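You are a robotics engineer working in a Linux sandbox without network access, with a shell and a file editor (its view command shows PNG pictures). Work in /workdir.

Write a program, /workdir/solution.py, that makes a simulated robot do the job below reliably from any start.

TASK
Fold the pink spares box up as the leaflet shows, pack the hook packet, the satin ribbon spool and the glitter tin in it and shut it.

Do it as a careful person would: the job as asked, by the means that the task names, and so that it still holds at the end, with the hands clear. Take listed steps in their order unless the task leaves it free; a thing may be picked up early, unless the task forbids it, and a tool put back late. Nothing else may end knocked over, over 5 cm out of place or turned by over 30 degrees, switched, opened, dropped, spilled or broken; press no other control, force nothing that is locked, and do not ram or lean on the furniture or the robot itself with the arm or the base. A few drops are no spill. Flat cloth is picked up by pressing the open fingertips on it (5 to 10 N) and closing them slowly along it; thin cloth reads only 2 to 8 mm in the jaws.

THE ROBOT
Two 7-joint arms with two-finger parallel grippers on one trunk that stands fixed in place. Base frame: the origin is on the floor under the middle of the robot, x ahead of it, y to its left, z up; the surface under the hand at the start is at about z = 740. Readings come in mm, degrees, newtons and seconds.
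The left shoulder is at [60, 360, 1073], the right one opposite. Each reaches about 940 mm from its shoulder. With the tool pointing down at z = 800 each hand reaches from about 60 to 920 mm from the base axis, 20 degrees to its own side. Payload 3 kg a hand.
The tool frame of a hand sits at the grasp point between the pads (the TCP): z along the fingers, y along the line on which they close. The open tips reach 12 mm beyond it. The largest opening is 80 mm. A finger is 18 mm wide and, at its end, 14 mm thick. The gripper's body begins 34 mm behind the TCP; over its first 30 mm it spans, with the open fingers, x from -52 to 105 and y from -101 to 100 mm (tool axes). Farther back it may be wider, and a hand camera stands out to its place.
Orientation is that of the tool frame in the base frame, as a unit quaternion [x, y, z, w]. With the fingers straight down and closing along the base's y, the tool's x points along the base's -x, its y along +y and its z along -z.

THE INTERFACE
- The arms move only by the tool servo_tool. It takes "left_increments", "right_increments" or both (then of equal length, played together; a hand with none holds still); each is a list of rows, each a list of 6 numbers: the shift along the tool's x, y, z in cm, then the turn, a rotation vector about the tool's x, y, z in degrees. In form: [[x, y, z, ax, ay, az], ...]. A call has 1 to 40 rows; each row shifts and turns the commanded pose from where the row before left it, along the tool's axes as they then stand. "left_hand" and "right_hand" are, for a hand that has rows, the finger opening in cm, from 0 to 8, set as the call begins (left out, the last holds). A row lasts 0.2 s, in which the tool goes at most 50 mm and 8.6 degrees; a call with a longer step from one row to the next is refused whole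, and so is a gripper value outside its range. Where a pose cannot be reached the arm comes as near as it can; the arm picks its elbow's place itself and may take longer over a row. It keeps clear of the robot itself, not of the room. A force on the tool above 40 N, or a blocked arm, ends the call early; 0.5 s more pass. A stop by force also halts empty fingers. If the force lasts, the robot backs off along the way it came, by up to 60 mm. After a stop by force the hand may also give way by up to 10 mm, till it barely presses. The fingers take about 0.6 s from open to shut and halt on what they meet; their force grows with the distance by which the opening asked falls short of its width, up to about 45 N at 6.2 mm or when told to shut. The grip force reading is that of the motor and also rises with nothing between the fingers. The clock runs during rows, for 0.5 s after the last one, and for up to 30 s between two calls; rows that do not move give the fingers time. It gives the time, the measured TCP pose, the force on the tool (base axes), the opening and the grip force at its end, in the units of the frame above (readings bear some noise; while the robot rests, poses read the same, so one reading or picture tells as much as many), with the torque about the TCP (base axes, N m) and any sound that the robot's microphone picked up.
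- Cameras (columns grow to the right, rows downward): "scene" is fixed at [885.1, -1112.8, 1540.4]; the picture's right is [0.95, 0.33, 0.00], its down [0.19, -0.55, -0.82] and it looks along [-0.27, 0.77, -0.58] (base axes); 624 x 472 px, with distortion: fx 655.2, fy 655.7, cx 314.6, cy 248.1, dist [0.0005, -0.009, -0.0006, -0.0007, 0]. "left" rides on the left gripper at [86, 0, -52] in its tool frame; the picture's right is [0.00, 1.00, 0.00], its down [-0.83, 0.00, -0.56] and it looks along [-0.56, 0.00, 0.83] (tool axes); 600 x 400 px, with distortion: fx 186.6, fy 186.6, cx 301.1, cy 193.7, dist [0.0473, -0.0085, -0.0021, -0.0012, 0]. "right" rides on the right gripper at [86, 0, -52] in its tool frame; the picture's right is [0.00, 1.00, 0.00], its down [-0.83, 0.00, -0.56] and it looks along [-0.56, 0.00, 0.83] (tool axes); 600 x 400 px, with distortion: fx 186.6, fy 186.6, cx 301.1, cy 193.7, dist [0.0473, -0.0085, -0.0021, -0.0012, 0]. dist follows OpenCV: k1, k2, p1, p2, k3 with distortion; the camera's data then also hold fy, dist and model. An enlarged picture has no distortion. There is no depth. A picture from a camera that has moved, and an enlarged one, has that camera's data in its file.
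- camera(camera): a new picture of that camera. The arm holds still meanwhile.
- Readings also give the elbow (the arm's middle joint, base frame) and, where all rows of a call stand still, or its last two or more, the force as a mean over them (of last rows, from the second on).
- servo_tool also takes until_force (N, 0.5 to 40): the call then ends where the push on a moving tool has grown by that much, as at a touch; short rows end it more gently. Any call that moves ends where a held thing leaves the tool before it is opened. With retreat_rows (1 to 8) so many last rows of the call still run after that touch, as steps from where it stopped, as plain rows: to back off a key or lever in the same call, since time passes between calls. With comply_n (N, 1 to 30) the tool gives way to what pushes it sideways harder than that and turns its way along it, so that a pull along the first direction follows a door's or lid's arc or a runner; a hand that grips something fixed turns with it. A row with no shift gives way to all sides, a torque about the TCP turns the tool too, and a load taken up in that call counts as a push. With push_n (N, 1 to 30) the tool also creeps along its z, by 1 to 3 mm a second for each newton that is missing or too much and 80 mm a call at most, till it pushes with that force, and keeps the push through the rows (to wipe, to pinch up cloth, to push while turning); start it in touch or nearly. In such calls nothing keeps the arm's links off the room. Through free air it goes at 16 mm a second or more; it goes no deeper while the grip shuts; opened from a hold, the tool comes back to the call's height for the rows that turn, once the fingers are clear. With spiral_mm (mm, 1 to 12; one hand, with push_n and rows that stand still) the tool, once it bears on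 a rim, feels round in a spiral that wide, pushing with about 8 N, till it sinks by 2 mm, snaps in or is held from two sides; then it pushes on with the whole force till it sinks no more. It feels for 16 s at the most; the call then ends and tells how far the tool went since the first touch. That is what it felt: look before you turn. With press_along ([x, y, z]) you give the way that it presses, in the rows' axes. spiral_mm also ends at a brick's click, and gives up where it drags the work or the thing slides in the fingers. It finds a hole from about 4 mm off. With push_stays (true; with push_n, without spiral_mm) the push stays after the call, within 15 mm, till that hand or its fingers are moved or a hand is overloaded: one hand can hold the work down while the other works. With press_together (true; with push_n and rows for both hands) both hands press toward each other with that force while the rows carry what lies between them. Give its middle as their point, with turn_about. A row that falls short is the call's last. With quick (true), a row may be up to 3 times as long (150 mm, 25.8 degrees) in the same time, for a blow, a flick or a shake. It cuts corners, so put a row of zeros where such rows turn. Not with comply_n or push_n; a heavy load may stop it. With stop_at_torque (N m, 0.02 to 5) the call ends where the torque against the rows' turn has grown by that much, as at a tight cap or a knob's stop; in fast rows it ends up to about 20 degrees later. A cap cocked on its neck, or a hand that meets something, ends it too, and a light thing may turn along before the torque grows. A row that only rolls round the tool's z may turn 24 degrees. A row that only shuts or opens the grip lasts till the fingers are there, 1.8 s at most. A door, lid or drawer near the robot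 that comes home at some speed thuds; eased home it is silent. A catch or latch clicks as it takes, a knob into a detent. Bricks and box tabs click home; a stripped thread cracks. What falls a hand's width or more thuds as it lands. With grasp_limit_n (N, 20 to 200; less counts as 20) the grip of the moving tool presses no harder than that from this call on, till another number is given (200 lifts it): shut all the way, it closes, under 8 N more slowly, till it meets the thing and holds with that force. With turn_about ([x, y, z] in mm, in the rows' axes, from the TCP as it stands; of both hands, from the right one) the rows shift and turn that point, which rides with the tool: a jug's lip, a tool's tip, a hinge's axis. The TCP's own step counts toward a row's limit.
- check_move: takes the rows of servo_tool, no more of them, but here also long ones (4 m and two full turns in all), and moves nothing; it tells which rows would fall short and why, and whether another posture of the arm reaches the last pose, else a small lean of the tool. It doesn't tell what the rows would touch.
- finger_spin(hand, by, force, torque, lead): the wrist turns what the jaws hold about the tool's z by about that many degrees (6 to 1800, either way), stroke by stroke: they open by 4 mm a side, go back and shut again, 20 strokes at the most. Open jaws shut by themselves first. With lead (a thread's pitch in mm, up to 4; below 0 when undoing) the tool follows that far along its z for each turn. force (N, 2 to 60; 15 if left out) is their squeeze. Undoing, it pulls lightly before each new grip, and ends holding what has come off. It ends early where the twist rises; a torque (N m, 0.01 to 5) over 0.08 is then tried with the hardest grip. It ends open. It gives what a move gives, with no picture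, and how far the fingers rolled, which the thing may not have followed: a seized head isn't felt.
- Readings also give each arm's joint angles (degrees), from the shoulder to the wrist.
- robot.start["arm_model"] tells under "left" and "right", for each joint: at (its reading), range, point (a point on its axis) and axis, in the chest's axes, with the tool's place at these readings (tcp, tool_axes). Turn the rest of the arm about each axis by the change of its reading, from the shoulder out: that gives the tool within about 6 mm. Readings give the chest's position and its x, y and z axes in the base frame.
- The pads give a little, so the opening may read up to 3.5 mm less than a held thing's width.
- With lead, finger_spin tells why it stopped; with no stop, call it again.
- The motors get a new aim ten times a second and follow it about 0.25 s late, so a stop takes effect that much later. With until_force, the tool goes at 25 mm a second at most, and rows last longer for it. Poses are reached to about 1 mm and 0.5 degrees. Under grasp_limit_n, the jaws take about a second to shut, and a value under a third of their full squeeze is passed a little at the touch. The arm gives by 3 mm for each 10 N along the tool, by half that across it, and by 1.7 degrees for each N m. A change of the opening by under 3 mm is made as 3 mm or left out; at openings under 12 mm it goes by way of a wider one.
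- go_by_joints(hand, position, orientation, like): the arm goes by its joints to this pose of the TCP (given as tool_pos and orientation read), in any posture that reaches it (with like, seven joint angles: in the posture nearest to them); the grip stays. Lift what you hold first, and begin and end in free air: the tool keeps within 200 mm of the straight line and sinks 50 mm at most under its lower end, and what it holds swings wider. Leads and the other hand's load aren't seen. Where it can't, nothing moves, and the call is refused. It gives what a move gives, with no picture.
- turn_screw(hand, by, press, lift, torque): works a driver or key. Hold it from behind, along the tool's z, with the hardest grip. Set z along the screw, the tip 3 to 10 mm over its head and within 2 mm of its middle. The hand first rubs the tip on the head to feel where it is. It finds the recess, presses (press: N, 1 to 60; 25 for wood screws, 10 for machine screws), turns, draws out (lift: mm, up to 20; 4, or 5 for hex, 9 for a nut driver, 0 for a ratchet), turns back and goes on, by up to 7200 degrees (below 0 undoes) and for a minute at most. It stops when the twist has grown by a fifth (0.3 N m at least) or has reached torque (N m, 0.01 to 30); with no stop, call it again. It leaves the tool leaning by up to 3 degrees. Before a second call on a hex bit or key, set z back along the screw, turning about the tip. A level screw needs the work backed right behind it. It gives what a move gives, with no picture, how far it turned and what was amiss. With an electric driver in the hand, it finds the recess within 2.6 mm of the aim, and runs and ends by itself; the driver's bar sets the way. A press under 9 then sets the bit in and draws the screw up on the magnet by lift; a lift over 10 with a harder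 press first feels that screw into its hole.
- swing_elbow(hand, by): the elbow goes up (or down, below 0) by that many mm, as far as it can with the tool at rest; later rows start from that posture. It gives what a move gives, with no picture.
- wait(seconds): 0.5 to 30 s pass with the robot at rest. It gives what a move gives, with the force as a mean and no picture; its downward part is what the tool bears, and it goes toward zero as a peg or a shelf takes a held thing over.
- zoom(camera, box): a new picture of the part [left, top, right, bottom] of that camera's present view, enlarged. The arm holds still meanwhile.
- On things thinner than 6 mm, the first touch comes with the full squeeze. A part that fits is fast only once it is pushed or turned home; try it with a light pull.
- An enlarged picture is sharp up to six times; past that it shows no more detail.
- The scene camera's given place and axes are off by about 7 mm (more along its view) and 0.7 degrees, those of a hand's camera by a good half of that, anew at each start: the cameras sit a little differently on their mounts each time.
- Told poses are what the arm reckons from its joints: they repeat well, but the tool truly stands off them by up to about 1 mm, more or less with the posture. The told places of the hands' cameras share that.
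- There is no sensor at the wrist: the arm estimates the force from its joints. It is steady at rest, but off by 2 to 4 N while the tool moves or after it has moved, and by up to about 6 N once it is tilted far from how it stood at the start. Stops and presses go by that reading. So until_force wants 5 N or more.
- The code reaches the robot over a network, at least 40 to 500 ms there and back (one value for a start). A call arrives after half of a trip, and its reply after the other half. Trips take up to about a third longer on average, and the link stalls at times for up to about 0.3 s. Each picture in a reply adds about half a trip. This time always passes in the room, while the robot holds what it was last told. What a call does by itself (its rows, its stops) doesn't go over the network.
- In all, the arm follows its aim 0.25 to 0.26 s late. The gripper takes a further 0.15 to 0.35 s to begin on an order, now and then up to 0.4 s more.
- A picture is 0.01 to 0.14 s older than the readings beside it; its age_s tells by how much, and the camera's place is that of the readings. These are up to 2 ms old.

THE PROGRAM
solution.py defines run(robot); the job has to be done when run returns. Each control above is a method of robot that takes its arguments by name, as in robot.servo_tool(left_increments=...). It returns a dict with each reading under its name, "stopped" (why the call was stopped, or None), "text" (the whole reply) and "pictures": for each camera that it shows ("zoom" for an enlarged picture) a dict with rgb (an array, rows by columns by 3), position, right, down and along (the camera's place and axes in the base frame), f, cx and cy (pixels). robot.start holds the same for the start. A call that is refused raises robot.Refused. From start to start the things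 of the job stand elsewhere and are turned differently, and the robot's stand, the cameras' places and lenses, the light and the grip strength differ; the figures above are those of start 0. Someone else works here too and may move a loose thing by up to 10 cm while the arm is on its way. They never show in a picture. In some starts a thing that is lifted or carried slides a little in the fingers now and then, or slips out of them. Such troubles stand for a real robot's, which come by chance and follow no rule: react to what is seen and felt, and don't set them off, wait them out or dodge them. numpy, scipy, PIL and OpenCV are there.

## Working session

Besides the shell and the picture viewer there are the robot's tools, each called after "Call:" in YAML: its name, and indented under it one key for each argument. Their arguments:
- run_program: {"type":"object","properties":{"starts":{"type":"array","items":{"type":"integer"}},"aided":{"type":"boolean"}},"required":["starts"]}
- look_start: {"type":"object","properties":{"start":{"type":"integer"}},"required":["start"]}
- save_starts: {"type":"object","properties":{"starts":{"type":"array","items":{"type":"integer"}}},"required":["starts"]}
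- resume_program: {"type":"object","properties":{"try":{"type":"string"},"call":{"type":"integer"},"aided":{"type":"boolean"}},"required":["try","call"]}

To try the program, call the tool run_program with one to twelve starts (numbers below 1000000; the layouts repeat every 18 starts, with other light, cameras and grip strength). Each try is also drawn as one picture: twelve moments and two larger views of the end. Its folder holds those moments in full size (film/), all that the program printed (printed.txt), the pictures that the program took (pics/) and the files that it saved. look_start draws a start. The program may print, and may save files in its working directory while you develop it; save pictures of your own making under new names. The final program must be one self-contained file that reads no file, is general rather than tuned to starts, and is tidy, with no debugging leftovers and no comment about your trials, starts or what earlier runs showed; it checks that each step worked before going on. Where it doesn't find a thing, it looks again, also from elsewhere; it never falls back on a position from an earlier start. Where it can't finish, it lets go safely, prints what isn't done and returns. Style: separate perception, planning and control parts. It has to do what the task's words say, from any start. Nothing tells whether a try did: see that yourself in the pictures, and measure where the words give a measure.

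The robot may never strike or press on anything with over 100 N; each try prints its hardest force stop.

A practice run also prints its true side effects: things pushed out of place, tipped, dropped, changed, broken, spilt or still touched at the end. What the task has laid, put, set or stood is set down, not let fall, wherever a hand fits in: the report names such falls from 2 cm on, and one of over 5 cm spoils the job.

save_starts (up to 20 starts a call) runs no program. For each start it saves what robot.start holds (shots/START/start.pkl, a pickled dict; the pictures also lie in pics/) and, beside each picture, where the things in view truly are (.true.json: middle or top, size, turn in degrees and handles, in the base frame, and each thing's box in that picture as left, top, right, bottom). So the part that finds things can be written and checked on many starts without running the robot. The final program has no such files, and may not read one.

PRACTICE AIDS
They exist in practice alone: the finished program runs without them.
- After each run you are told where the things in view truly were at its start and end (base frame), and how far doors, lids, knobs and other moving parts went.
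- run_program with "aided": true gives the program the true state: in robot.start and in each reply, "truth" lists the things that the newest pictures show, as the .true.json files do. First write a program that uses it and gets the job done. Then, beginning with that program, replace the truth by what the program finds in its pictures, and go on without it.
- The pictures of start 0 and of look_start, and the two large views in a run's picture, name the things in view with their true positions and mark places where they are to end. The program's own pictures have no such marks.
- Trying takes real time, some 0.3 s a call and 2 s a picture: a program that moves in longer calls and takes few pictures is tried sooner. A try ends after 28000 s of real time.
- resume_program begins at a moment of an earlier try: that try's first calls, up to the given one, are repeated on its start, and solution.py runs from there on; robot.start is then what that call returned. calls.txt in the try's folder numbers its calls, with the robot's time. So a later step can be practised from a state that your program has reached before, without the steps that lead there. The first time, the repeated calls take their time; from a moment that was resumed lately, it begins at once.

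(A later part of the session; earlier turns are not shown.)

```bash
cd /workdir; cat src/e_job.py; cat dev/x64.py
```

```text
# ======================================================================== control: looking

WORKSPACE = vec(660, 0, TABLE_Z)
GOOD_FIT, GOOD_MATCH = 0.09, 0.45


class Eyes:
    """Takes pictures with the hands' cameras and keeps what they tell of the box and the room."""

    def __init__(self, robot, hands, planner):
        self.robot, self.hands, self.planner = robot, hands, planner
        self.mounts = {hand: np.zeros(6) for hand in HANDS}
        self.box = None

    def view(self, hand):
        reply = self.hands.note(self.robot.camera(camera=hand))
        return View(reply['pictures'][hand], self.mounts[hand], self.planner.bulk(self.hands.reading))

    def stereo(self, hand):
        """Four views from places close to where the hand is."""
        p, R = self.hands.aim[hand]
        inward, views = self.planner.arms[hand].inward * Y, [self.view(hand)]
        for shift in (-45 * X, 45 * (inward - X), 45 * inward + 25 * Z):
            self.hands.servo(hand, [(p + shift, R)])
            views.append(self.view(hand))
        return views

    def view_from_above(self, hand, target, angle, height, lean=0):
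        """A view of a point of the box's frame in a list, which is empty if the hand cannot get there."""
        choice = self.planner.alone(self.box, view_ways(target, angle + vec(0, 25, -25, 60, -60), height, lean), (hand,))
        return [self.view(hand)] if choice.cost < FORBIDDEN and self.hands.bring(choice, self.box) else []

    def survey(self):
        """Finds the blank, the room and the things, and sets the cameras right by the blank's outline."""
        sets = [self.stereo(hand) for hand in HANDS]
        views = sets[0] + sets[1]
        box = search_box(views[::2], Box(*WORKSPACE[:2], 0), 420, np.arange(0, 360, 5.0))
        self.box = fit_box(views, box, calibrate=True, reaches=(12, 8, 4, 3))[0]
        if np.median([mismatch(view, self.box) for view in views]) > GOOD_FIT:
            return False
        self.map_room(sets, views)
        for hand, (angle, height, lean) in itertools.product(HANDS, ((180, 170, 0), (270, 160, 20), (0, 190, 0), (90, 190, 15))):
            views += [view for view in self.view_from_above(hand, 20 * Y, angle, height, lean) if mismatch(view, self.box) < GOOD_FIT]
        self.box = fit_box(views, self.box, calibrate=True, reaches=(5, 3, 2.5))[0]
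        self.map_room(sets, views)
        return True

    def map_room(self, sets, views):
        points = confirmed([stereo_points(group[k:] + group[:k]) for group in sets for k in (0, 2)])
        self.planner.room = furnish(points, self.box, {})
        found = {name: find_thing(views, name, WORKSPACE, 420, 3.0, self.open_table) for name in SHAPES}
        self.planner.room = furnish(points, self.box, {name: thing for name, (thing, match) in found.items() if match > GOOD_MATCH})

    def open_table(self, spots):
        """Where a thing could lie."""
        room = self.planner.room
        return np.all([room.on_table(spots) > -60] + [block.distance(spots) > 10 for block in room.fixtures if isinstance(block, Block)], 0)

    def track(self, hands, creases=()):
        """Looks at the box: where it stands now, and how the given creases have come out."""
        views = [self.view(hand) for hand in hands]
        self.box = follow_box(views, self.box, creases)
        for name, thing in self.planner.room.things.items():
            seen, match = find_thing(views, name, thing.foot, 110, 3.0, self.open_table)
            if match > GOOD_MATCH + 0.1 and not seen.near(thing):
                self.planner.room.things[name] = seen
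        return views

    def spot(self, views, name, middle, half):
        """Looks for a thing around a point of the table and enters it in the room."""
        thing, match = find_thing(views, name, middle, half, 3.0, self.open_table)
        if match > GOOD_MATCH:
            self.planner.room.things[name] = find_thing(views, name, thing.foot, 6, 1.0, self.open_table)[0]
        return match > GOOD_MATCH

    def search(self, name):
        """Looks for a thing from above one place of the table after another."""
        for place, hand in itertools.product(((620, 0), (620, -250), (620, 250), (450, -100)), HANDS):
            views = self.view_from_above(hand, self.box.from_world(vec(*place, TABLE_Z)), 180 - self.box.yaw, 260)
            if views and self.spot(views, name, WORKSPACE, 420):
                return
        raise Unfinished(f'the {name} is nowhere to be seen')

    def in_box(self, views, name):
        """The thing, in the box's frame, if it is seen lying in the box."""
        def inside(spots):
            return (np.abs(self.box.from_world(spots)[..., :2] - (0, 1.5)) < (70, 43)).all(-1)

        thing, match = find_thing(views, name, self.box.origin + CARD * Z, 90, 2.0, inside)
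        return Thing(name, self.box.from_world(thing.foot), thing.yaw - self.box.yaw) if match > GOOD_MATCH - 0.1 else None


# ======================================================================== control: the job

TRIES = 5


class Job:
    """Folds, packs and shuts the box. Each step is checked by looking, and made again if it has not come out."""

    def __init__(self, robot):
        self.planner = Planner(robot.start)
        self.hands = Hands(robot, self.planner)
        self.eyes = Eyes(robot, self.hands, self.planner)
        self.packed, self.layout = {}, 0
        self.to_do = ['fold the box', *[f'pack the {name}' for name in SHAPES], 'shut the box']

    @property
    def box(self):
        return self.eyes.box

    def run(self):
        if not any(self.eyes.survey() for _ in range(2)):
            raise Unfinished('the flat box is nowhere to be seen')
        for strokes in folding_steps():
            self.do(strokes)
        self.to_do.pop(0)
        for name in SHAPES:
            self.pack(name)
            self.to_do.pop(0)
        self.do(SHUT)
        self.to_do.pop(0)

    def withdraw(self):
        self.hands.let_go(self.box)
        if self.planner.room is not None:
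            for hand in HANDS + HANDS[:1]:
                self.hands.park(hand, self.box)

    def do(self, strokes):
        """Makes a row of strokes, each time the first one that the box still needs."""
        self.planner.failures.clear()
        for attempt in range(len(strokes) + TRIES + 1):
            rest = list(itertools.dropwhile(lambda stroke: stroke.done(self.box), strokes))
            if not rest:
                return
            if attempt < len(strokes) + TRIES:
                if attempt == 0 or self.planner.failures:
                    self.make_room(lambda box, limit: self.planner.strain(box, rest, limit))
                self.make(rest[0])
        raise Unfinished(f'could not {rest[0].what}')

    def make_room(self, strain):
        """Slides the box to a better place if the arms would be too cramped or stretched where it stands."""
        for _ in range(TRIES):
            move = self.planner.better_place(self.box, strain)
            if move is None:
                return
            shift, turn, choice = move
            self.hands.let_go(self.box)
            if self.approach(choice):
                self.follow(choice, self.box.changed(shift=shift, turn=turn))
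                self.eyes.track([choice.hand])
                return

    def approach(self, choice):
        """Brings a hand to the start of its stroke and looks. Tells whether the box is still where the stroke was planned."""
        planned = self.box
        if not self.hands.bring(choice, self.box):
            self.planner.failures.append(choice)
            return False
        self.eyes.track([choice.hand])
        return self.box.apart(planned) < 9

    def follow(self, choice, outcome):
        """Makes a stroke, and expects the box to come out in a certain way."""
        if self.hands.follow(choice.hand, self.box.changed(), choice.legs):
            self.eyes.box = outcome
            return True
        self.hands.back_off(choice.hand, 30 if any('grasp_limit_n' in leg.options for leg in choice.legs) else None)
        self.planner.failures.append(choice)
        return False

    def take_hold(self, stroke):
        """Has one hand hold the box down for a stroke."""
        for _ in range(TRIES):
            hold, present = self.planner.pair(self.box, stroke.ways(self.box.angles), stroke.holds, self.hands.holding).hold, self.hands.holding
            if hold is None:
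                return False
            if present is not None and hold.legs is present.legs and hold.hand == present.hand:
                return True
            self.hands.let_go(self.box)
            if self.approach(hold):
                if self.hands.hold(self.box, hold):
                    return True
                self.planner.failures.append(hold)
                self.hands.holding = None
                self.hands.back_off(hold.hand)
        return False

    def make(self, stroke):
        if not self.take_hold(stroke):
            self.hands.let_go(self.box)
            self.planner.failures.append(None)
            return
        holder = self.hands.holding.hand
        work = self.planner.beside(self.box, stroke.ways(self.box.angles), other(holder), self.hands.joints(holder))
        if work.cost < FORBIDDEN and self.approach(work):
            self.follow(work, self.box.changed(stroke.leaves))
            self.eyes.track(HANDS, list(stroke.leaves))
        if not stroke.done(self.box):
            self.planner.failures += [work, self.hands.holding]
            self.hands.let_go(self.box)

    def pack(self, name):
        self.hands.let_go(self.box)
        self.planner.failures.clear()
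        for _ in range(2 * TRIES):
            if name not in self.planner.room.things:
                self.eyes.search(name)
            held = self.pick(name)
            if held:
                views = self.put(name, *held)
                thing = self.eyes.in_box(views, name)
                if thing is None:
                    views += self.eyes.view_from_above(held[0], np.zeros(3), 270, 170)
                    thing = self.eyes.in_box(views, name)
                if thing is not None:
                    self.packed[name] = thing
                    return
                self.eyes.spot(views, name, WORKSPACE, 420)
        raise Unfinished(f'could not get the {name} into the box')

    def plan_transfer(self, name):
        def strain(box, limit):
            return min(max(self.planner.transfer(box, things[name], self.packed.values(), self.layout).cost - 2 * COMFORTABLE, 0), limit)

        things = self.planner.room.things
        self.make_room(strain)
        transfer = self.planner.transfer(self.box, things[name], self.packed.values(), self.layout)
        if transfer.cost >= FORBIDDEN:
            raise Unfinished(f'the {name} cannot be reached, or has no room in the box')
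        return transfer

    def pick(self, name):
        """Takes a thing up. Gives the hand, the grip and the places for it, or None if that has to be tried again."""
        things = self.planner.room.things
        _, grip, pick, slots = self.plan_transfer(name)
        if not self.hands.bring(pick, self.box):
            self.planner.failures.append(pick)
            return None
        expected = things.pop(name)
        if not self.eyes.spot([self.eyes.view(pick.hand)], name, expected.foot, 130) or not things[name].near(expected):
            return None
        pick = self.planner.alone(self.box, like(pick, pick_ways(self.box, things[name], grip)), (pick.hand,), but=name)
        if pick.cost >= FORBIDDEN or not self.follow(pick, self.box):
            return None
        if abs(self.hands.width(pick.hand) - SHAPES[name][grip.across]) > 6:
            self.put_back(pick)
            return None
        del things[name]
        if name == PACKET:
            self.layout = grip.across
        return pick.hand, grip, slots

    def put_back(self, pick):
        """Lets go of whatever a poor grip has taken up, at the level of the table."""
        self.planner.failures.append(pick)
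        self.hands.servo(pick.hand, [self.box.place(raised(pick.legs[2].keys[0], h)) for h in (25, 2)], until_force=10)
        self.hands.back_off(pick.hand, pick.legs[0].opening)

    def put(self, name, hand, grip, slots):
        """Carries a thing to the box and sets it down. Gives a view of the box after that."""
        for _ in range(TRIES):
            place = self.planner.alone(self.box, place_ways(self.box.angles, grip, slots), (hand,), states=[self.box.angles])
            planned = self.box
            arrived = self.hands.bring(place, self.box, pace=35)
            self.eyes.track([hand])
            if self.hands.width(hand) < SHAPES[name][grip.across] - 8:
                self.hands.back_off(hand, WIDE)
                break
            if arrived and self.box.apart(planned) < 9:
                self.hands.follow(hand, self.box, [place.legs[0]._replace(opening=None)] + place.legs[1:])
                break
            self.planner.failures += [] if arrived else [place]
        return self.eyes.track([hand])


def run(robot):
    job = Job(robot)
    try:
        job.run()
    except (Unfinished, robot.Refused) as trouble:
        print(f'Stopped: {trouble}. Not done: {", ".join(job.to_do)}.')
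    job.withdraw()
def buckle_ways(angles, N1, N2, down, peaks):
    ways = []
    for shift, flip, sway in itertools.product((0, 10, -10), (1, -1), (0, 10, -10)):
        pad = Pusher(Crease.of('inner', shift), flip, sway, lambda angle: {**angles, 'inner': angle}, WIDE)
        tilt = np.degrees((CARD + 1.1) / WIDE)
        by_edge = partial(pad.by_edge, tilt)
        push, again = ({'push': -force * pad.crease.out} for force in (N1, N2))
        first = [pad.push(a, tilt, 1.5) for a in np.linspace(0, peaks[0], 7)[1:]]
        second = [pad.push(a, tilt, 1.5) for a in np.linspace(*peaks, 6)[1:]]
        legs = [Leg(by_edge([(10, HOVER), (7, 22)]), WIDE), Leg(by_edge([(7, 8), (7, 2), (7, 0), (4, -0.5), (1, -0.5)])),
                Leg(by_edge([(1, -0.5)]) * 4, None, {'push':-10*pad.crease.out}), Leg(by_edge([(1, -0.5-down)]) * 5, None, push), Leg(first[:3], None, push), Leg(first[3:], None, push), Leg(second[:1]*3+second[1:], None, {**again, 'dwell': 3}),
                Leg(by_edge([(-5, 36), (12, 30), (16, 30), (16, 55), (16, HOVER)]))]
        ways.append(Way(abs(sway) / 8 + abs(shift) / 60, legs))
    return ways
def jr(J):
    J.eyes.survey(); spy=J.hands.robot
    k=int(min(range(4),key=lambda i:np.hypot(*(J.box.origin[:2]-[(592,-163),(577,-263),(641,-159),(461,-176)][i]))))
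    par=[(28,13,0,(42,60)),(24,13,0,(42,60)),(28,16,1,(36,60)),(26,13,0.5,(42,60))][k]; spy.say('LEVER',par)
    F=front_step(); F[0]=F[0]._replace(ways=lambda a:buckle_ways(a,*par),leaves={'inner':25,'top':3})
    F[1]=F[1]._replace(leaves={'inner':80,'top':8})
    J.make(F[0]); J.make(F[1]); spy.say(spy.ang())
Job.run=jr; Job.withdraw=lambda J:None
```

```bash
cd /workdir; cat src/b_see.py src/b_world.py
```

```text
# ======================================================================== perception: pictures

def ramp(value, low, high):
    return np.clip((value - low) / (high - low), 0, 1)


def sample(image, pixels):
    """Values of an image at a table of pixel positions; zero outside it."""
    pixels = pixels.astype(np.float32)
    return cv2.remap(image.astype(np.float32), pixels[..., 0], pixels[..., 1], cv2.INTER_LINEAR)


class View:
    """A picture freed of distortion, with the camera that took it and the parts that the robot does not hide."""

    def __init__(self, picture, mount, robot_balls):
        self.mount = mount          # how the camera is off its told place: shift and turn in its own axes
        self.told = vec(*picture['position']), np.column_stack([unit(picture[k]) for k in ('right', 'down', 'along')])
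        self.K = np.array([[picture['f'], 0, picture['cx']], [0, picture.get('fy', picture['f']), picture['cy']], [0, 0, 1]])
        self.size = picture['rgb'].shape[1::-1]
        maps = cv2.initUndistortRectifyMap(self.K, np.array(picture.get('dist', np.zeros(5))), None, self.K, self.size, cv2.CV_32FC1)
        self.rgb = cv2.remap(picture['rgb'].astype(np.float32), *maps, cv2.INTER_CUBIC, borderMode=cv2.BORDER_REPLICATE)
        inside = (maps[0] > 1) & (maps[0] < self.size[0] - 2) & (maps[1] > 1) & (maps[1] < self.size[1] - 2)
        self.clear = inside & ~self.hidden_by(*robot_balls)
        self.warm, self.blue, self.light = self.tints()
        self.pink = ramp(self.warm, 0.11, 0.2) * ramp(self.blue + 0.75 * self.warm, 0, 0.04) * ramp(self.warm - 2 * self.blue, -0.12, -0.04)

    def tints(self):
        """Red against green, blue against both, and brightness: logarithms that are zero for the grey of the table."""
        r, g, b = cv2.split(np.log(cv2.GaussianBlur(self.rgb, (0, 0), 0.7).clip(0) + 10))
        tints = np.array([r - g, b - (r + g) / 2, (r + g + b) / 3])
        rays = self.rays(np.mgrid[:self.size[0], :self.size[1]].T.astype(float))
        grey = self.clear & (np.hypot(tints[0], tints[1] + 0.05) < 0.15) & (tints[2] > 4.2) & (rays[..., 2] < -0.55 * np.linalg.norm(rays, axis=-1))
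        return tints - (np.median(tints[:, grey], 1) if grey.sum() > 500 else vec(0, -0.05, 5))[:, None, None]

    def camera(self, mount=None):
        mount = self.mount if mount is None else mount
        position, axes = self.told
        return position + axes @ mount[:3], axes @ cv2.Rodrigues(np.radians(mount[3:]))[0]

    def project(self, points, mount=None):
        position, axes = self.camera(mount)
        local = (points - position) @ axes @ self.K.T
        return local[..., :2] / np.maximum(local[..., 2:], 1e-3)

    def rays(self, pixels):
        return np.concatenate([pixels, np.ones_like(pixels[..., :1])], -1) @ np.linalg.inv(self.K).T @ self.camera()[1].T

    def on_level(self, pixels, z):
        position, rays = self.camera()[0], self.rays(pixels)
        return position + rays * ((z - position[2]) / rays[..., 2])[..., None]

    def level_to_pixels(self, z):
        """The homography from (x, y) at a height to the picture."""
        position, axes = self.camera()
        return self.K @ axes.T @ np.column_stack([X, Y, z * Z - position])

    def hidden_by(self, centres, radii):
        rays = self.rays(np.mgrid[1.5:self.size[0]:4, 1.5:self.size[1]:4].T)
        rays /= np.linalg.norm(rays, axis=-1, keepdims=True)
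        toward = centres - self.camera()[0]
        distance = np.linalg.norm(toward, axis=1)
        apart = distance > radii + 14
        cosine = np.sqrt(1 - (radii[apart] / distance[apart]) ** 2)
        hidden = (rays @ (toward[apart] / distance[apart, None]).T > cosine).any(-1)
        return cv2.resize(cv2.dilate(hidden.astype(np.uint8), np.ones((3, 3))), self.size, interpolation=cv2.INTER_NEAREST) > 0

    def fill(self, image, corners, value):
        """Paints a flat convex polygon, cut off just ahead of the camera."""
        position, axes = self.camera()
        depth = (corners - position) @ axes[:, 2] - 8
        kept = []
        for a, b, da, db in zip(corners, np.roll(corners, -1, 0), depth, np.roll(depth, -1)):
            kept += [a] * int(da > 0) + ([a + (b - a) * da / (da - db)] if da * db < 0 else [])
        if len(kept) > 2:
            cv2.fillConvexPoly(image, np.round(self.project(np.array(kept)) * 16).astype(np.int32), value, shift=4)


class Plan:
    """A top view of a square piece of a level."""

    def __init__(self, middle, half, cell):
        self.corner, self.cell, self.count = middle[:2] - half, cell, int(2 * half / cell) + 1

    def warp(self, view, image, z):
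        to_level = np.array([[self.cell, 0, self.corner[0]], [0, self.cell, self.corner[1]], [0, 0, 1]])
        homography = view.level_to_pixels(z) @ to_level
        ahead = np.mgrid[:self.count, :self.count].T @ homography[2, :2] + homography[2, 2] > 1
        top = cv2.warpPerspective(image.astype(np.float32), homography, (self.count,) * 2, flags=cv2.INTER_LINEAR | cv2.WARP_INVERSE_MAP)
        return (top.T * ahead.T).T

    def place(self, column, row):
        return self.corner + self.cell * vec(column, row)


# ======================================================================== perception: the box

Edges = namedtuple('Edges', 'names points pixels normals')      # points as on the flat blank, and where they are seen


def world_frames(box):
    return {name: (box.R @ R, box.to_world(t)) for name, (R, t) in panel_frames(box.angles).items()}


def facing(view, frame):
    """The offset from a panel's middle plane to the face that the camera sees."""
    R, t = frame
    return CARD / 2 * Z * np.sign((view.camera()[0] - t) @ R[:, 2] - CARD / 2)


def draw(view, box):
    """The box as the camera would see it: each panel's number, and 0 beside it."""
    labels = np.zeros(view.size[::-1], np.uint8)
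    frames = world_frames(box)
    corners = {name: (PANELS[name].outline + facing(view, frames[name])) @ R.T + t for name, (R, t) in frames.items()}
    for name in sorted(corners, key=lambda name: corners[name][:, 2].mean()):
        view.fill(labels, corners[name], list(PANELS).index(name) + 1)
    return labels


def find_edges(view, box, reach):
    """Pairs points of the box's outline with the nearest border of pink in the picture."""
    labels, frames = draw(view, box), world_frames(box)
    names, points, placed, beyond = [], [], [], []
    for name, (R, t) in frames.items():
        flat = EDGE_SAMPLES[name][0] + facing(view, frames[name])
        names += [name] * len(flat)
        points.append(flat)
        placed.append(flat @ R.T + t)
        beyond.append(np.stack([EDGE_SAMPLES[name][1] @ R.T, np.cross(EDGE_SAMPLES[name][1], Z) @ R.T], 1))
    names, points, placed, beyond = np.array(names), np.concatenate(points), np.concatenate(placed), np.concatenate(beyond)
    pixels = view.project(placed)
    outward, along = (view.project(placed + 0.5 * beyond[:, i]) - pixels for i in (0, 1))
    normals = along[:, ::-1] * (1, -1) / (np.linalg.norm(along, axis=1, keepdims=True) + 1e-9)
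    normals *= np.sign((normals * outward).sum(1))[:, None]

    def across(image, offsets):
        return sample(image, pixels[:, None] + offsets[:, None] * normals[:, None])

    on_outline = (across(labels > 0, vec(-2.5, -4)).min(1) > 0.9) & (across(labels > 0, vec(2.5, 4, 6)).max(1) < 0.1)
    offsets = np.arange(-reach - 4, reach + 4.1, 0.5)
    red, pink, clear = (across(image, offsets) for image in (view.warm, view.pink, view.clear))
    fall = red[:, 6:-10] - red[:, 10:-6]
    border = (pink[:, 2:-14] > 0.6) & (pink[:, :-16] > 0.6) & (pink[:, 14:-2] < 0.45) & (pink[:, 16:] < 0.45) & (clear[:, :-16] * clear[:, 16:] > 0.99)
    best = np.argmax(fall * border / (1 + (offsets[8:-8] / reach) ** 2), 1)
    rows = np.arange(len(best))
    window = np.clip(best[:, None] + np.arange(-4, 5), 0, fall.shape[1] - 1)
    weight = np.maximum(fall[rows[:, None], window] - 0.4 * fall[rows, best, None], 1e-6)
    shift = (weight * offsets[8:-8][window]).sum(1) / weight.sum(1)
    found = on_outline & border[rows, best]
    return Edges(names[found], points[found], (pixels + shift[:, None] * normals)[found], normals[found])


def fit_box(views, box, loose=(), calibrate=False, reaches=(10, 5, 3)):
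    """Fits the box's place, its loose creases and, if asked, the cameras' mounts to pictures."""
    mounts = list({id(view.mount): view.mount for view in views}.values()) if calibrate else []
    guess = np.concatenate([box.origin, [box.yaw], [box.angles.get(name, 0) for name in loose], *[0 * m for m in mounts]])
    spread = np.concatenate([[25, 25, 0.02, 8], [6] * len(loose), *[[5, 5, 6, 0.6, 0.6, 0.6]] * len(mounts)])
    values = np.concatenate([guess[:4 + len(loose)], *mounts])

    def unpack(values):
        fitted = Box(*values[:2], values[3], {**box.angles, **dict(zip(loose, values[4:]))}, values[2])
        return fitted, {id(mount): m for mount, m in zip(mounts, values[4 + len(loose):].reshape(-1, 6))}

    def misses(values, matches):
        fitted, offsets = unpack(values)
        frames, errors = world_frames(fitted), []
        for view, edges in zip(views, matches):
            placed = np.empty_like(edges.points)
            for name in set(edges.names):
                placed[edges.names == name] = edges.points[edges.names == name] @ frames[name][0].T + frames[name][1]
            errors.append(((view.project(placed, offsets.get(id(view.mount))) - edges.pixels) * edges.normals).sum(1))
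        return np.concatenate(errors)

    for reach in reaches:
        matches = [find_edges(view, unpack(values)[0], reach) for view in views]
        for _ in range(3):
            error = misses(values, matches)
            slopes = np.array([misses(values + 0.05 * step, matches) - error for step in np.eye(len(values))]) / 0.05
            weight = 0.2 / (1 + (error / (0.22 * reach)) ** 2)
            stiffness = (slopes * weight) @ slopes.T + np.diag(spread ** -2)
            values = values - np.linalg.solve(stiffness, (slopes * weight) @ error + (values - guess) / spread ** 2)
        for mount in mounts:
            mount[:] = unpack(values)[1][id(mount)]
    return unpack(values)[0], np.sqrt(np.diag(np.linalg.inv(stiffness)))[:4 + len(loose)], misses(values, matches)


def search_box(views, box, reach, turns):
    """The place of the box that explains the pink in the pictures best, from a search over the table."""
    cell, half = 4.0, 330
    plan, z = Plan(box.origin, reach + half, cell), box.origin[2] + CARD
    scores = np.zeros((len(turns), plan.count, plan.count))
    for view in views:
        eye = view.camera()[0]
        evidence = plan.warp(view, (2 * view.pink - 1) * view.clear, z)
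        for i, turn in enumerate(turns):
            shape = np.zeros((2 * int(half / cell) + 1,) * 2, np.uint8)
            for name, (R, t) in world_frames(Box(*box.origin[:2], box.yaw + turn, box.angles, box.origin[2])).items():
                corners = PANELS[name].outline @ R.T + t
                cast = eye + (corners - eye) * ((eye[2] - z) / np.maximum(eye[2] - corners[:, 2:], 30))
                cv2.fillConvexPoly(shape, np.round((cast - box.origin)[:, :2] / cell + int(half / cell)).astype(np.int32), 1)
            scores[i] += cv2.filter2D(evidence, -1, 2.0 * shape - cv2.dilate(shape, np.ones((9, 9))), borderType=cv2.BORDER_CONSTANT)
    edge = int(half / cell)
    scores = scores[:, edge:-edge, edge:-edge]
    i, row, column = np.unravel_index(scores.argmax(), scores.shape)
    return Box(*plan.place(column + edge, row + edge), box.yaw + turns[i], box.angles, box.origin[2])


def mismatch(view, box):
    """The share of the box's picture that is not pink, or of its surroundings that is."""
    shape = (draw(view, box) > 0).astype(np.uint8)
    near = (cv2.dilate(shape, np.ones((21, 21))) > 0) & view.clear
    return np.abs(shape - view.pink)[near].sum() / max(near.sum(), 1) if near.sum() > 2000 else 1.0


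def misfit(views, box):
    return np.mean([mismatch(view, box) for view in views])


def follow_box(views, box, creases):
    """The box as the pictures show it, starting from how it is expected to be."""
    box = fit_box(views, box, reaches=(8, 4))[0]
    for name in creases[:1]:
        box = min((box.changed({name: angle}) for angle in [box.angles[name], *range(0, 120, 4)]), key=lambda box: misfit(views, box))
    if misfit(views, box) > 0.09:
        moved = fit_box(views, search_box(views, box, 130, np.arange(-40, 41, 5.0)))[0]
        box = min(box, moved, key=lambda box: misfit(views, box))
    return fit_box(views, box, creases, reaches=(4, 3))[0]


# ======================================================================== perception: the room

def stereo_points(views):
    """Points of the room on which the first picture and the others of the same camera agree."""
    first, (position, axes) = views[0], views[0].camera()
    detail = [np.log(cv2.GaussianBlur(view.rgb, (0, 0), 0.8).clip(0) + 25) for view in views]
    nearness = np.linspace(1 / 1600, 1 / 150, 130)
    costs = np.empty((len(nearness),) + first.clear.shape, np.float32)
    for i, near in enumerate(nearness):
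        total, count = 0, 0
        for view, image in zip(views[1:], detail[1:]):
            there, turned = view.camera()
            homography = view.K @ turned.T @ (axes + near * np.outer(position - there, Z)) @ np.linalg.inv(first.K)
            both = cv2.warpPerspective(np.dstack([image, view.clear.astype(np.float32)]), homography, first.size,
                                       flags=cv2.INTER_LINEAR | cv2.WARP_INVERSE_MAP)
            difference = cv2.transform(both[..., :3] - detail[0], np.full((1, 3), 1 / 3))
            mean = cv2.blur(difference, (5, 5))
            seen = cv2.erode(both[..., 3], np.ones((5, 5))) > 0.99
            total, count = total + seen * (cv2.blur(difference ** 2, (5, 5)) - 0.9 * mean ** 2), count + seen
        costs[i] = np.where(count >= 2, total / np.maximum(count, 1), 1)
    best = costs.argmin(0).clip(1, len(nearness) - 2)
    before, least, after = (np.take_along_axis(costs, best[None] + k, 0)[0] for k in (-1, 0, 1))
    rival = np.where(np.abs(np.arange(len(nearness))[:, None, None] - best) > 4, costs, 1).min(0)
    sure = (rival > 3 * least + 4e-4) & (np.maximum(before, after) < 1) & (costs[0] < 1) & (cv2.erode(first.clear.astype(np.uint8), np.ones((5, 5))) > 0)
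    step = best + 0.5 * (before - after) / np.maximum(before + after - 2 * least, 1e-9)
    rows, columns = np.nonzero(sure)
    depth = 1 / np.interp(step[sure], np.arange(len(nearness)), nearness)
    return position + first.rays(np.column_stack([columns, rows]).astype(float)) * depth[:, None]


def confirmed(clouds):
    """The points of each cloud that lie close to several points of the others."""
    kept = []
    for i, cloud in enumerate(clouds):
        others = cKDTree(np.concatenate(clouds[:i] + clouds[i + 1:]))
        kept.append(cloud[others.query(cloud, k=[4], distance_upper_bound=7)[0][:, 0] < 7])
    return np.concatenate(kept)


def find_leaflet(points):
    """The leaflet on its stand and the wall at its back, from the largest sloping plane among the points."""
    points = points[(points[:, 2] > TABLE_Z + 12) & (points[:, 2] < TABLE_Z + 300) & (np.abs(points[:, :2] - (700, 0)) < 700).all(1)]
    high = points[points[:, 2] > TABLE_Z + 100]
    if len(high) < 200:
        return []
    trios = high[np.random.default_rng(0).integers(len(high), size=(400, 3))]
    normals = np.cross(trios[:, 1] - trios[:, 0], trios[:, 2] - trios[:, 0])
    normals /= np.linalg.norm(normals, axis=1, keepdims=True) + 1e-9
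    support = (np.abs(points[::8] @ normals.T - (trios[:, 0] * normals).sum(1)) < 6).sum(0) * (np.abs(np.abs(normals[:, 2]) - 0.45) < 0.25)
    middle, normal = trios[support.argmax(), 0], normals[support.argmax()]
    for _ in range(3):
        sheet = points[np.abs((points - middle) @ normal) < 8]
        sheet = sheet[np.linalg.norm(sheet - np.median(sheet, 0), axis=1) < 400]
        middle, normal = sheet.mean(0), np.linalg.eigh(np.cov(sheet.T))[1][:, 0]
    normal = normal * np.sign(normal[2])
    along = unit(np.cross(Z, normal))
    up = np.cross(normal, along)
    low, high = np.percentile((sheet - middle) @ along, (0.3, 99.7))
    width = max(high - low, 2 * LEAFLET[0] - (high - low))
    foot = middle + along * (low + high) / 2 + up * (TABLE_Z - middle[2]) / up[2]
    level = np.column_stack([along, np.cross(Z, along), Z])
    return [Block(foot + up * LEAFLET[1] / 2, np.column_stack([along, up, normal]), (width, LEAFLET[1], 6)),
            Block(foot + up * LEAFLET[1] + level @ vec(0, 204, 0), level, (3000, 400, 2000))]


def furnish(points, box, things):
    """The room as the points show it."""
    height, fixtures = points[:, 2] - TABLE_Z, find_leaflet(points)
    apart = distance_to_card(box.from_world(points) * (1, 1, 0), box.angles) > 12
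    near = apart & (np.abs(points[:, :2] - (700, 0)) < 600).all(1)
    standing = near & (height > 9) & (height < 150)
    for known in fixtures + list(things.values()):
        standing &= known.distance(points) > 16
    room = Room(fixtures + [Clutter(points[standing])],
                np.concatenate([points[near & (np.abs(height) < 6)], box.to_world(PANELS['base'].outline * 1.2)]))
    room.things = things
    return room


# ======================================================================== perception: the things

def colour_of(view, name):
    """How well each pixel matches the colour of a thing; the tin is only a little bluer than the table."""
    if name == TIN:
        grey = ramp(np.abs(view.warm + 0.015), 0.085, 0.055) * ramp(view.blue, 0.17, 0.13) * ramp(view.light, -0.85, -0.65)
        return np.clip(view.blue / 0.06, -0.5, 1.2) * grey
    if name == SPOOL:
        match = ramp(view.blue, 0.13, 0.24) * ramp(view.warm, 0, 0.06)
    else:
        match = ramp(view.warm, -0.12, -0.26) * ramp(view.blue, 0, 0.06)
    return np.maximum(match, ndimage.binary_fill_holes(match > 0.5) & (match <= 0.5))


def find_thing(views, name, middle, half, cell, free):
    """The likeliest place of a thing on the level of a point and around it, and how good the match is (0 to 1)."""
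    plan, z = Plan(middle, half + 48, cell), middle[2]
    spots = np.concatenate([plan.corner + cell * np.mgrid[:plan.count, :plan.count].T, np.full((plan.count, plan.count, 1), z)], -1)
    total, weights = 0, 1e-3
    for view in views:
        levels = [z + THING_HEIGHT] + [z] * (name != TIN)
        colour, clear = (np.min([plan.warp(view, image, level) for level in levels], 0) for image in (colour_of(view, name), view.clear))
        weight = clear * (300 / np.linalg.norm(spots - view.camera()[0], axis=-1)) ** 3
        total, weights = total + weight * colour, weights + weight
    evidence = (total / weights).astype(np.float32)
    yaws = np.arange(0, 180, 3.0) if name == PACKET else [0.0]
    around = cell * (np.mgrid[:2 * int(48 / cell) + 1, :2 * int(48 / cell) + 1].T - int(48 / cell))
    scores = []
    for yaw in yaws:
        beyond = Thing(name, np.zeros(3), yaw).beyond_outline(around)
        inside = ramp(beyond, cell / 2, -cell / 2)
        ring = ramp(beyond, 12, 8) - inside
        scores.append(cv2.filter2D(evidence, -1, inside / inside.sum() - ring / ring.sum(), borderType=cv2.BORDER_CONSTANT))
    scores = np.array(scores) * (free(spots) & (np.abs(spots - middle).max(-1) <= half))
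    i, row, column = np.unravel_index(scores.argmax(), scores.shape)
    return Thing(name, spots[row, column], yaws[i]), scores.max()
```

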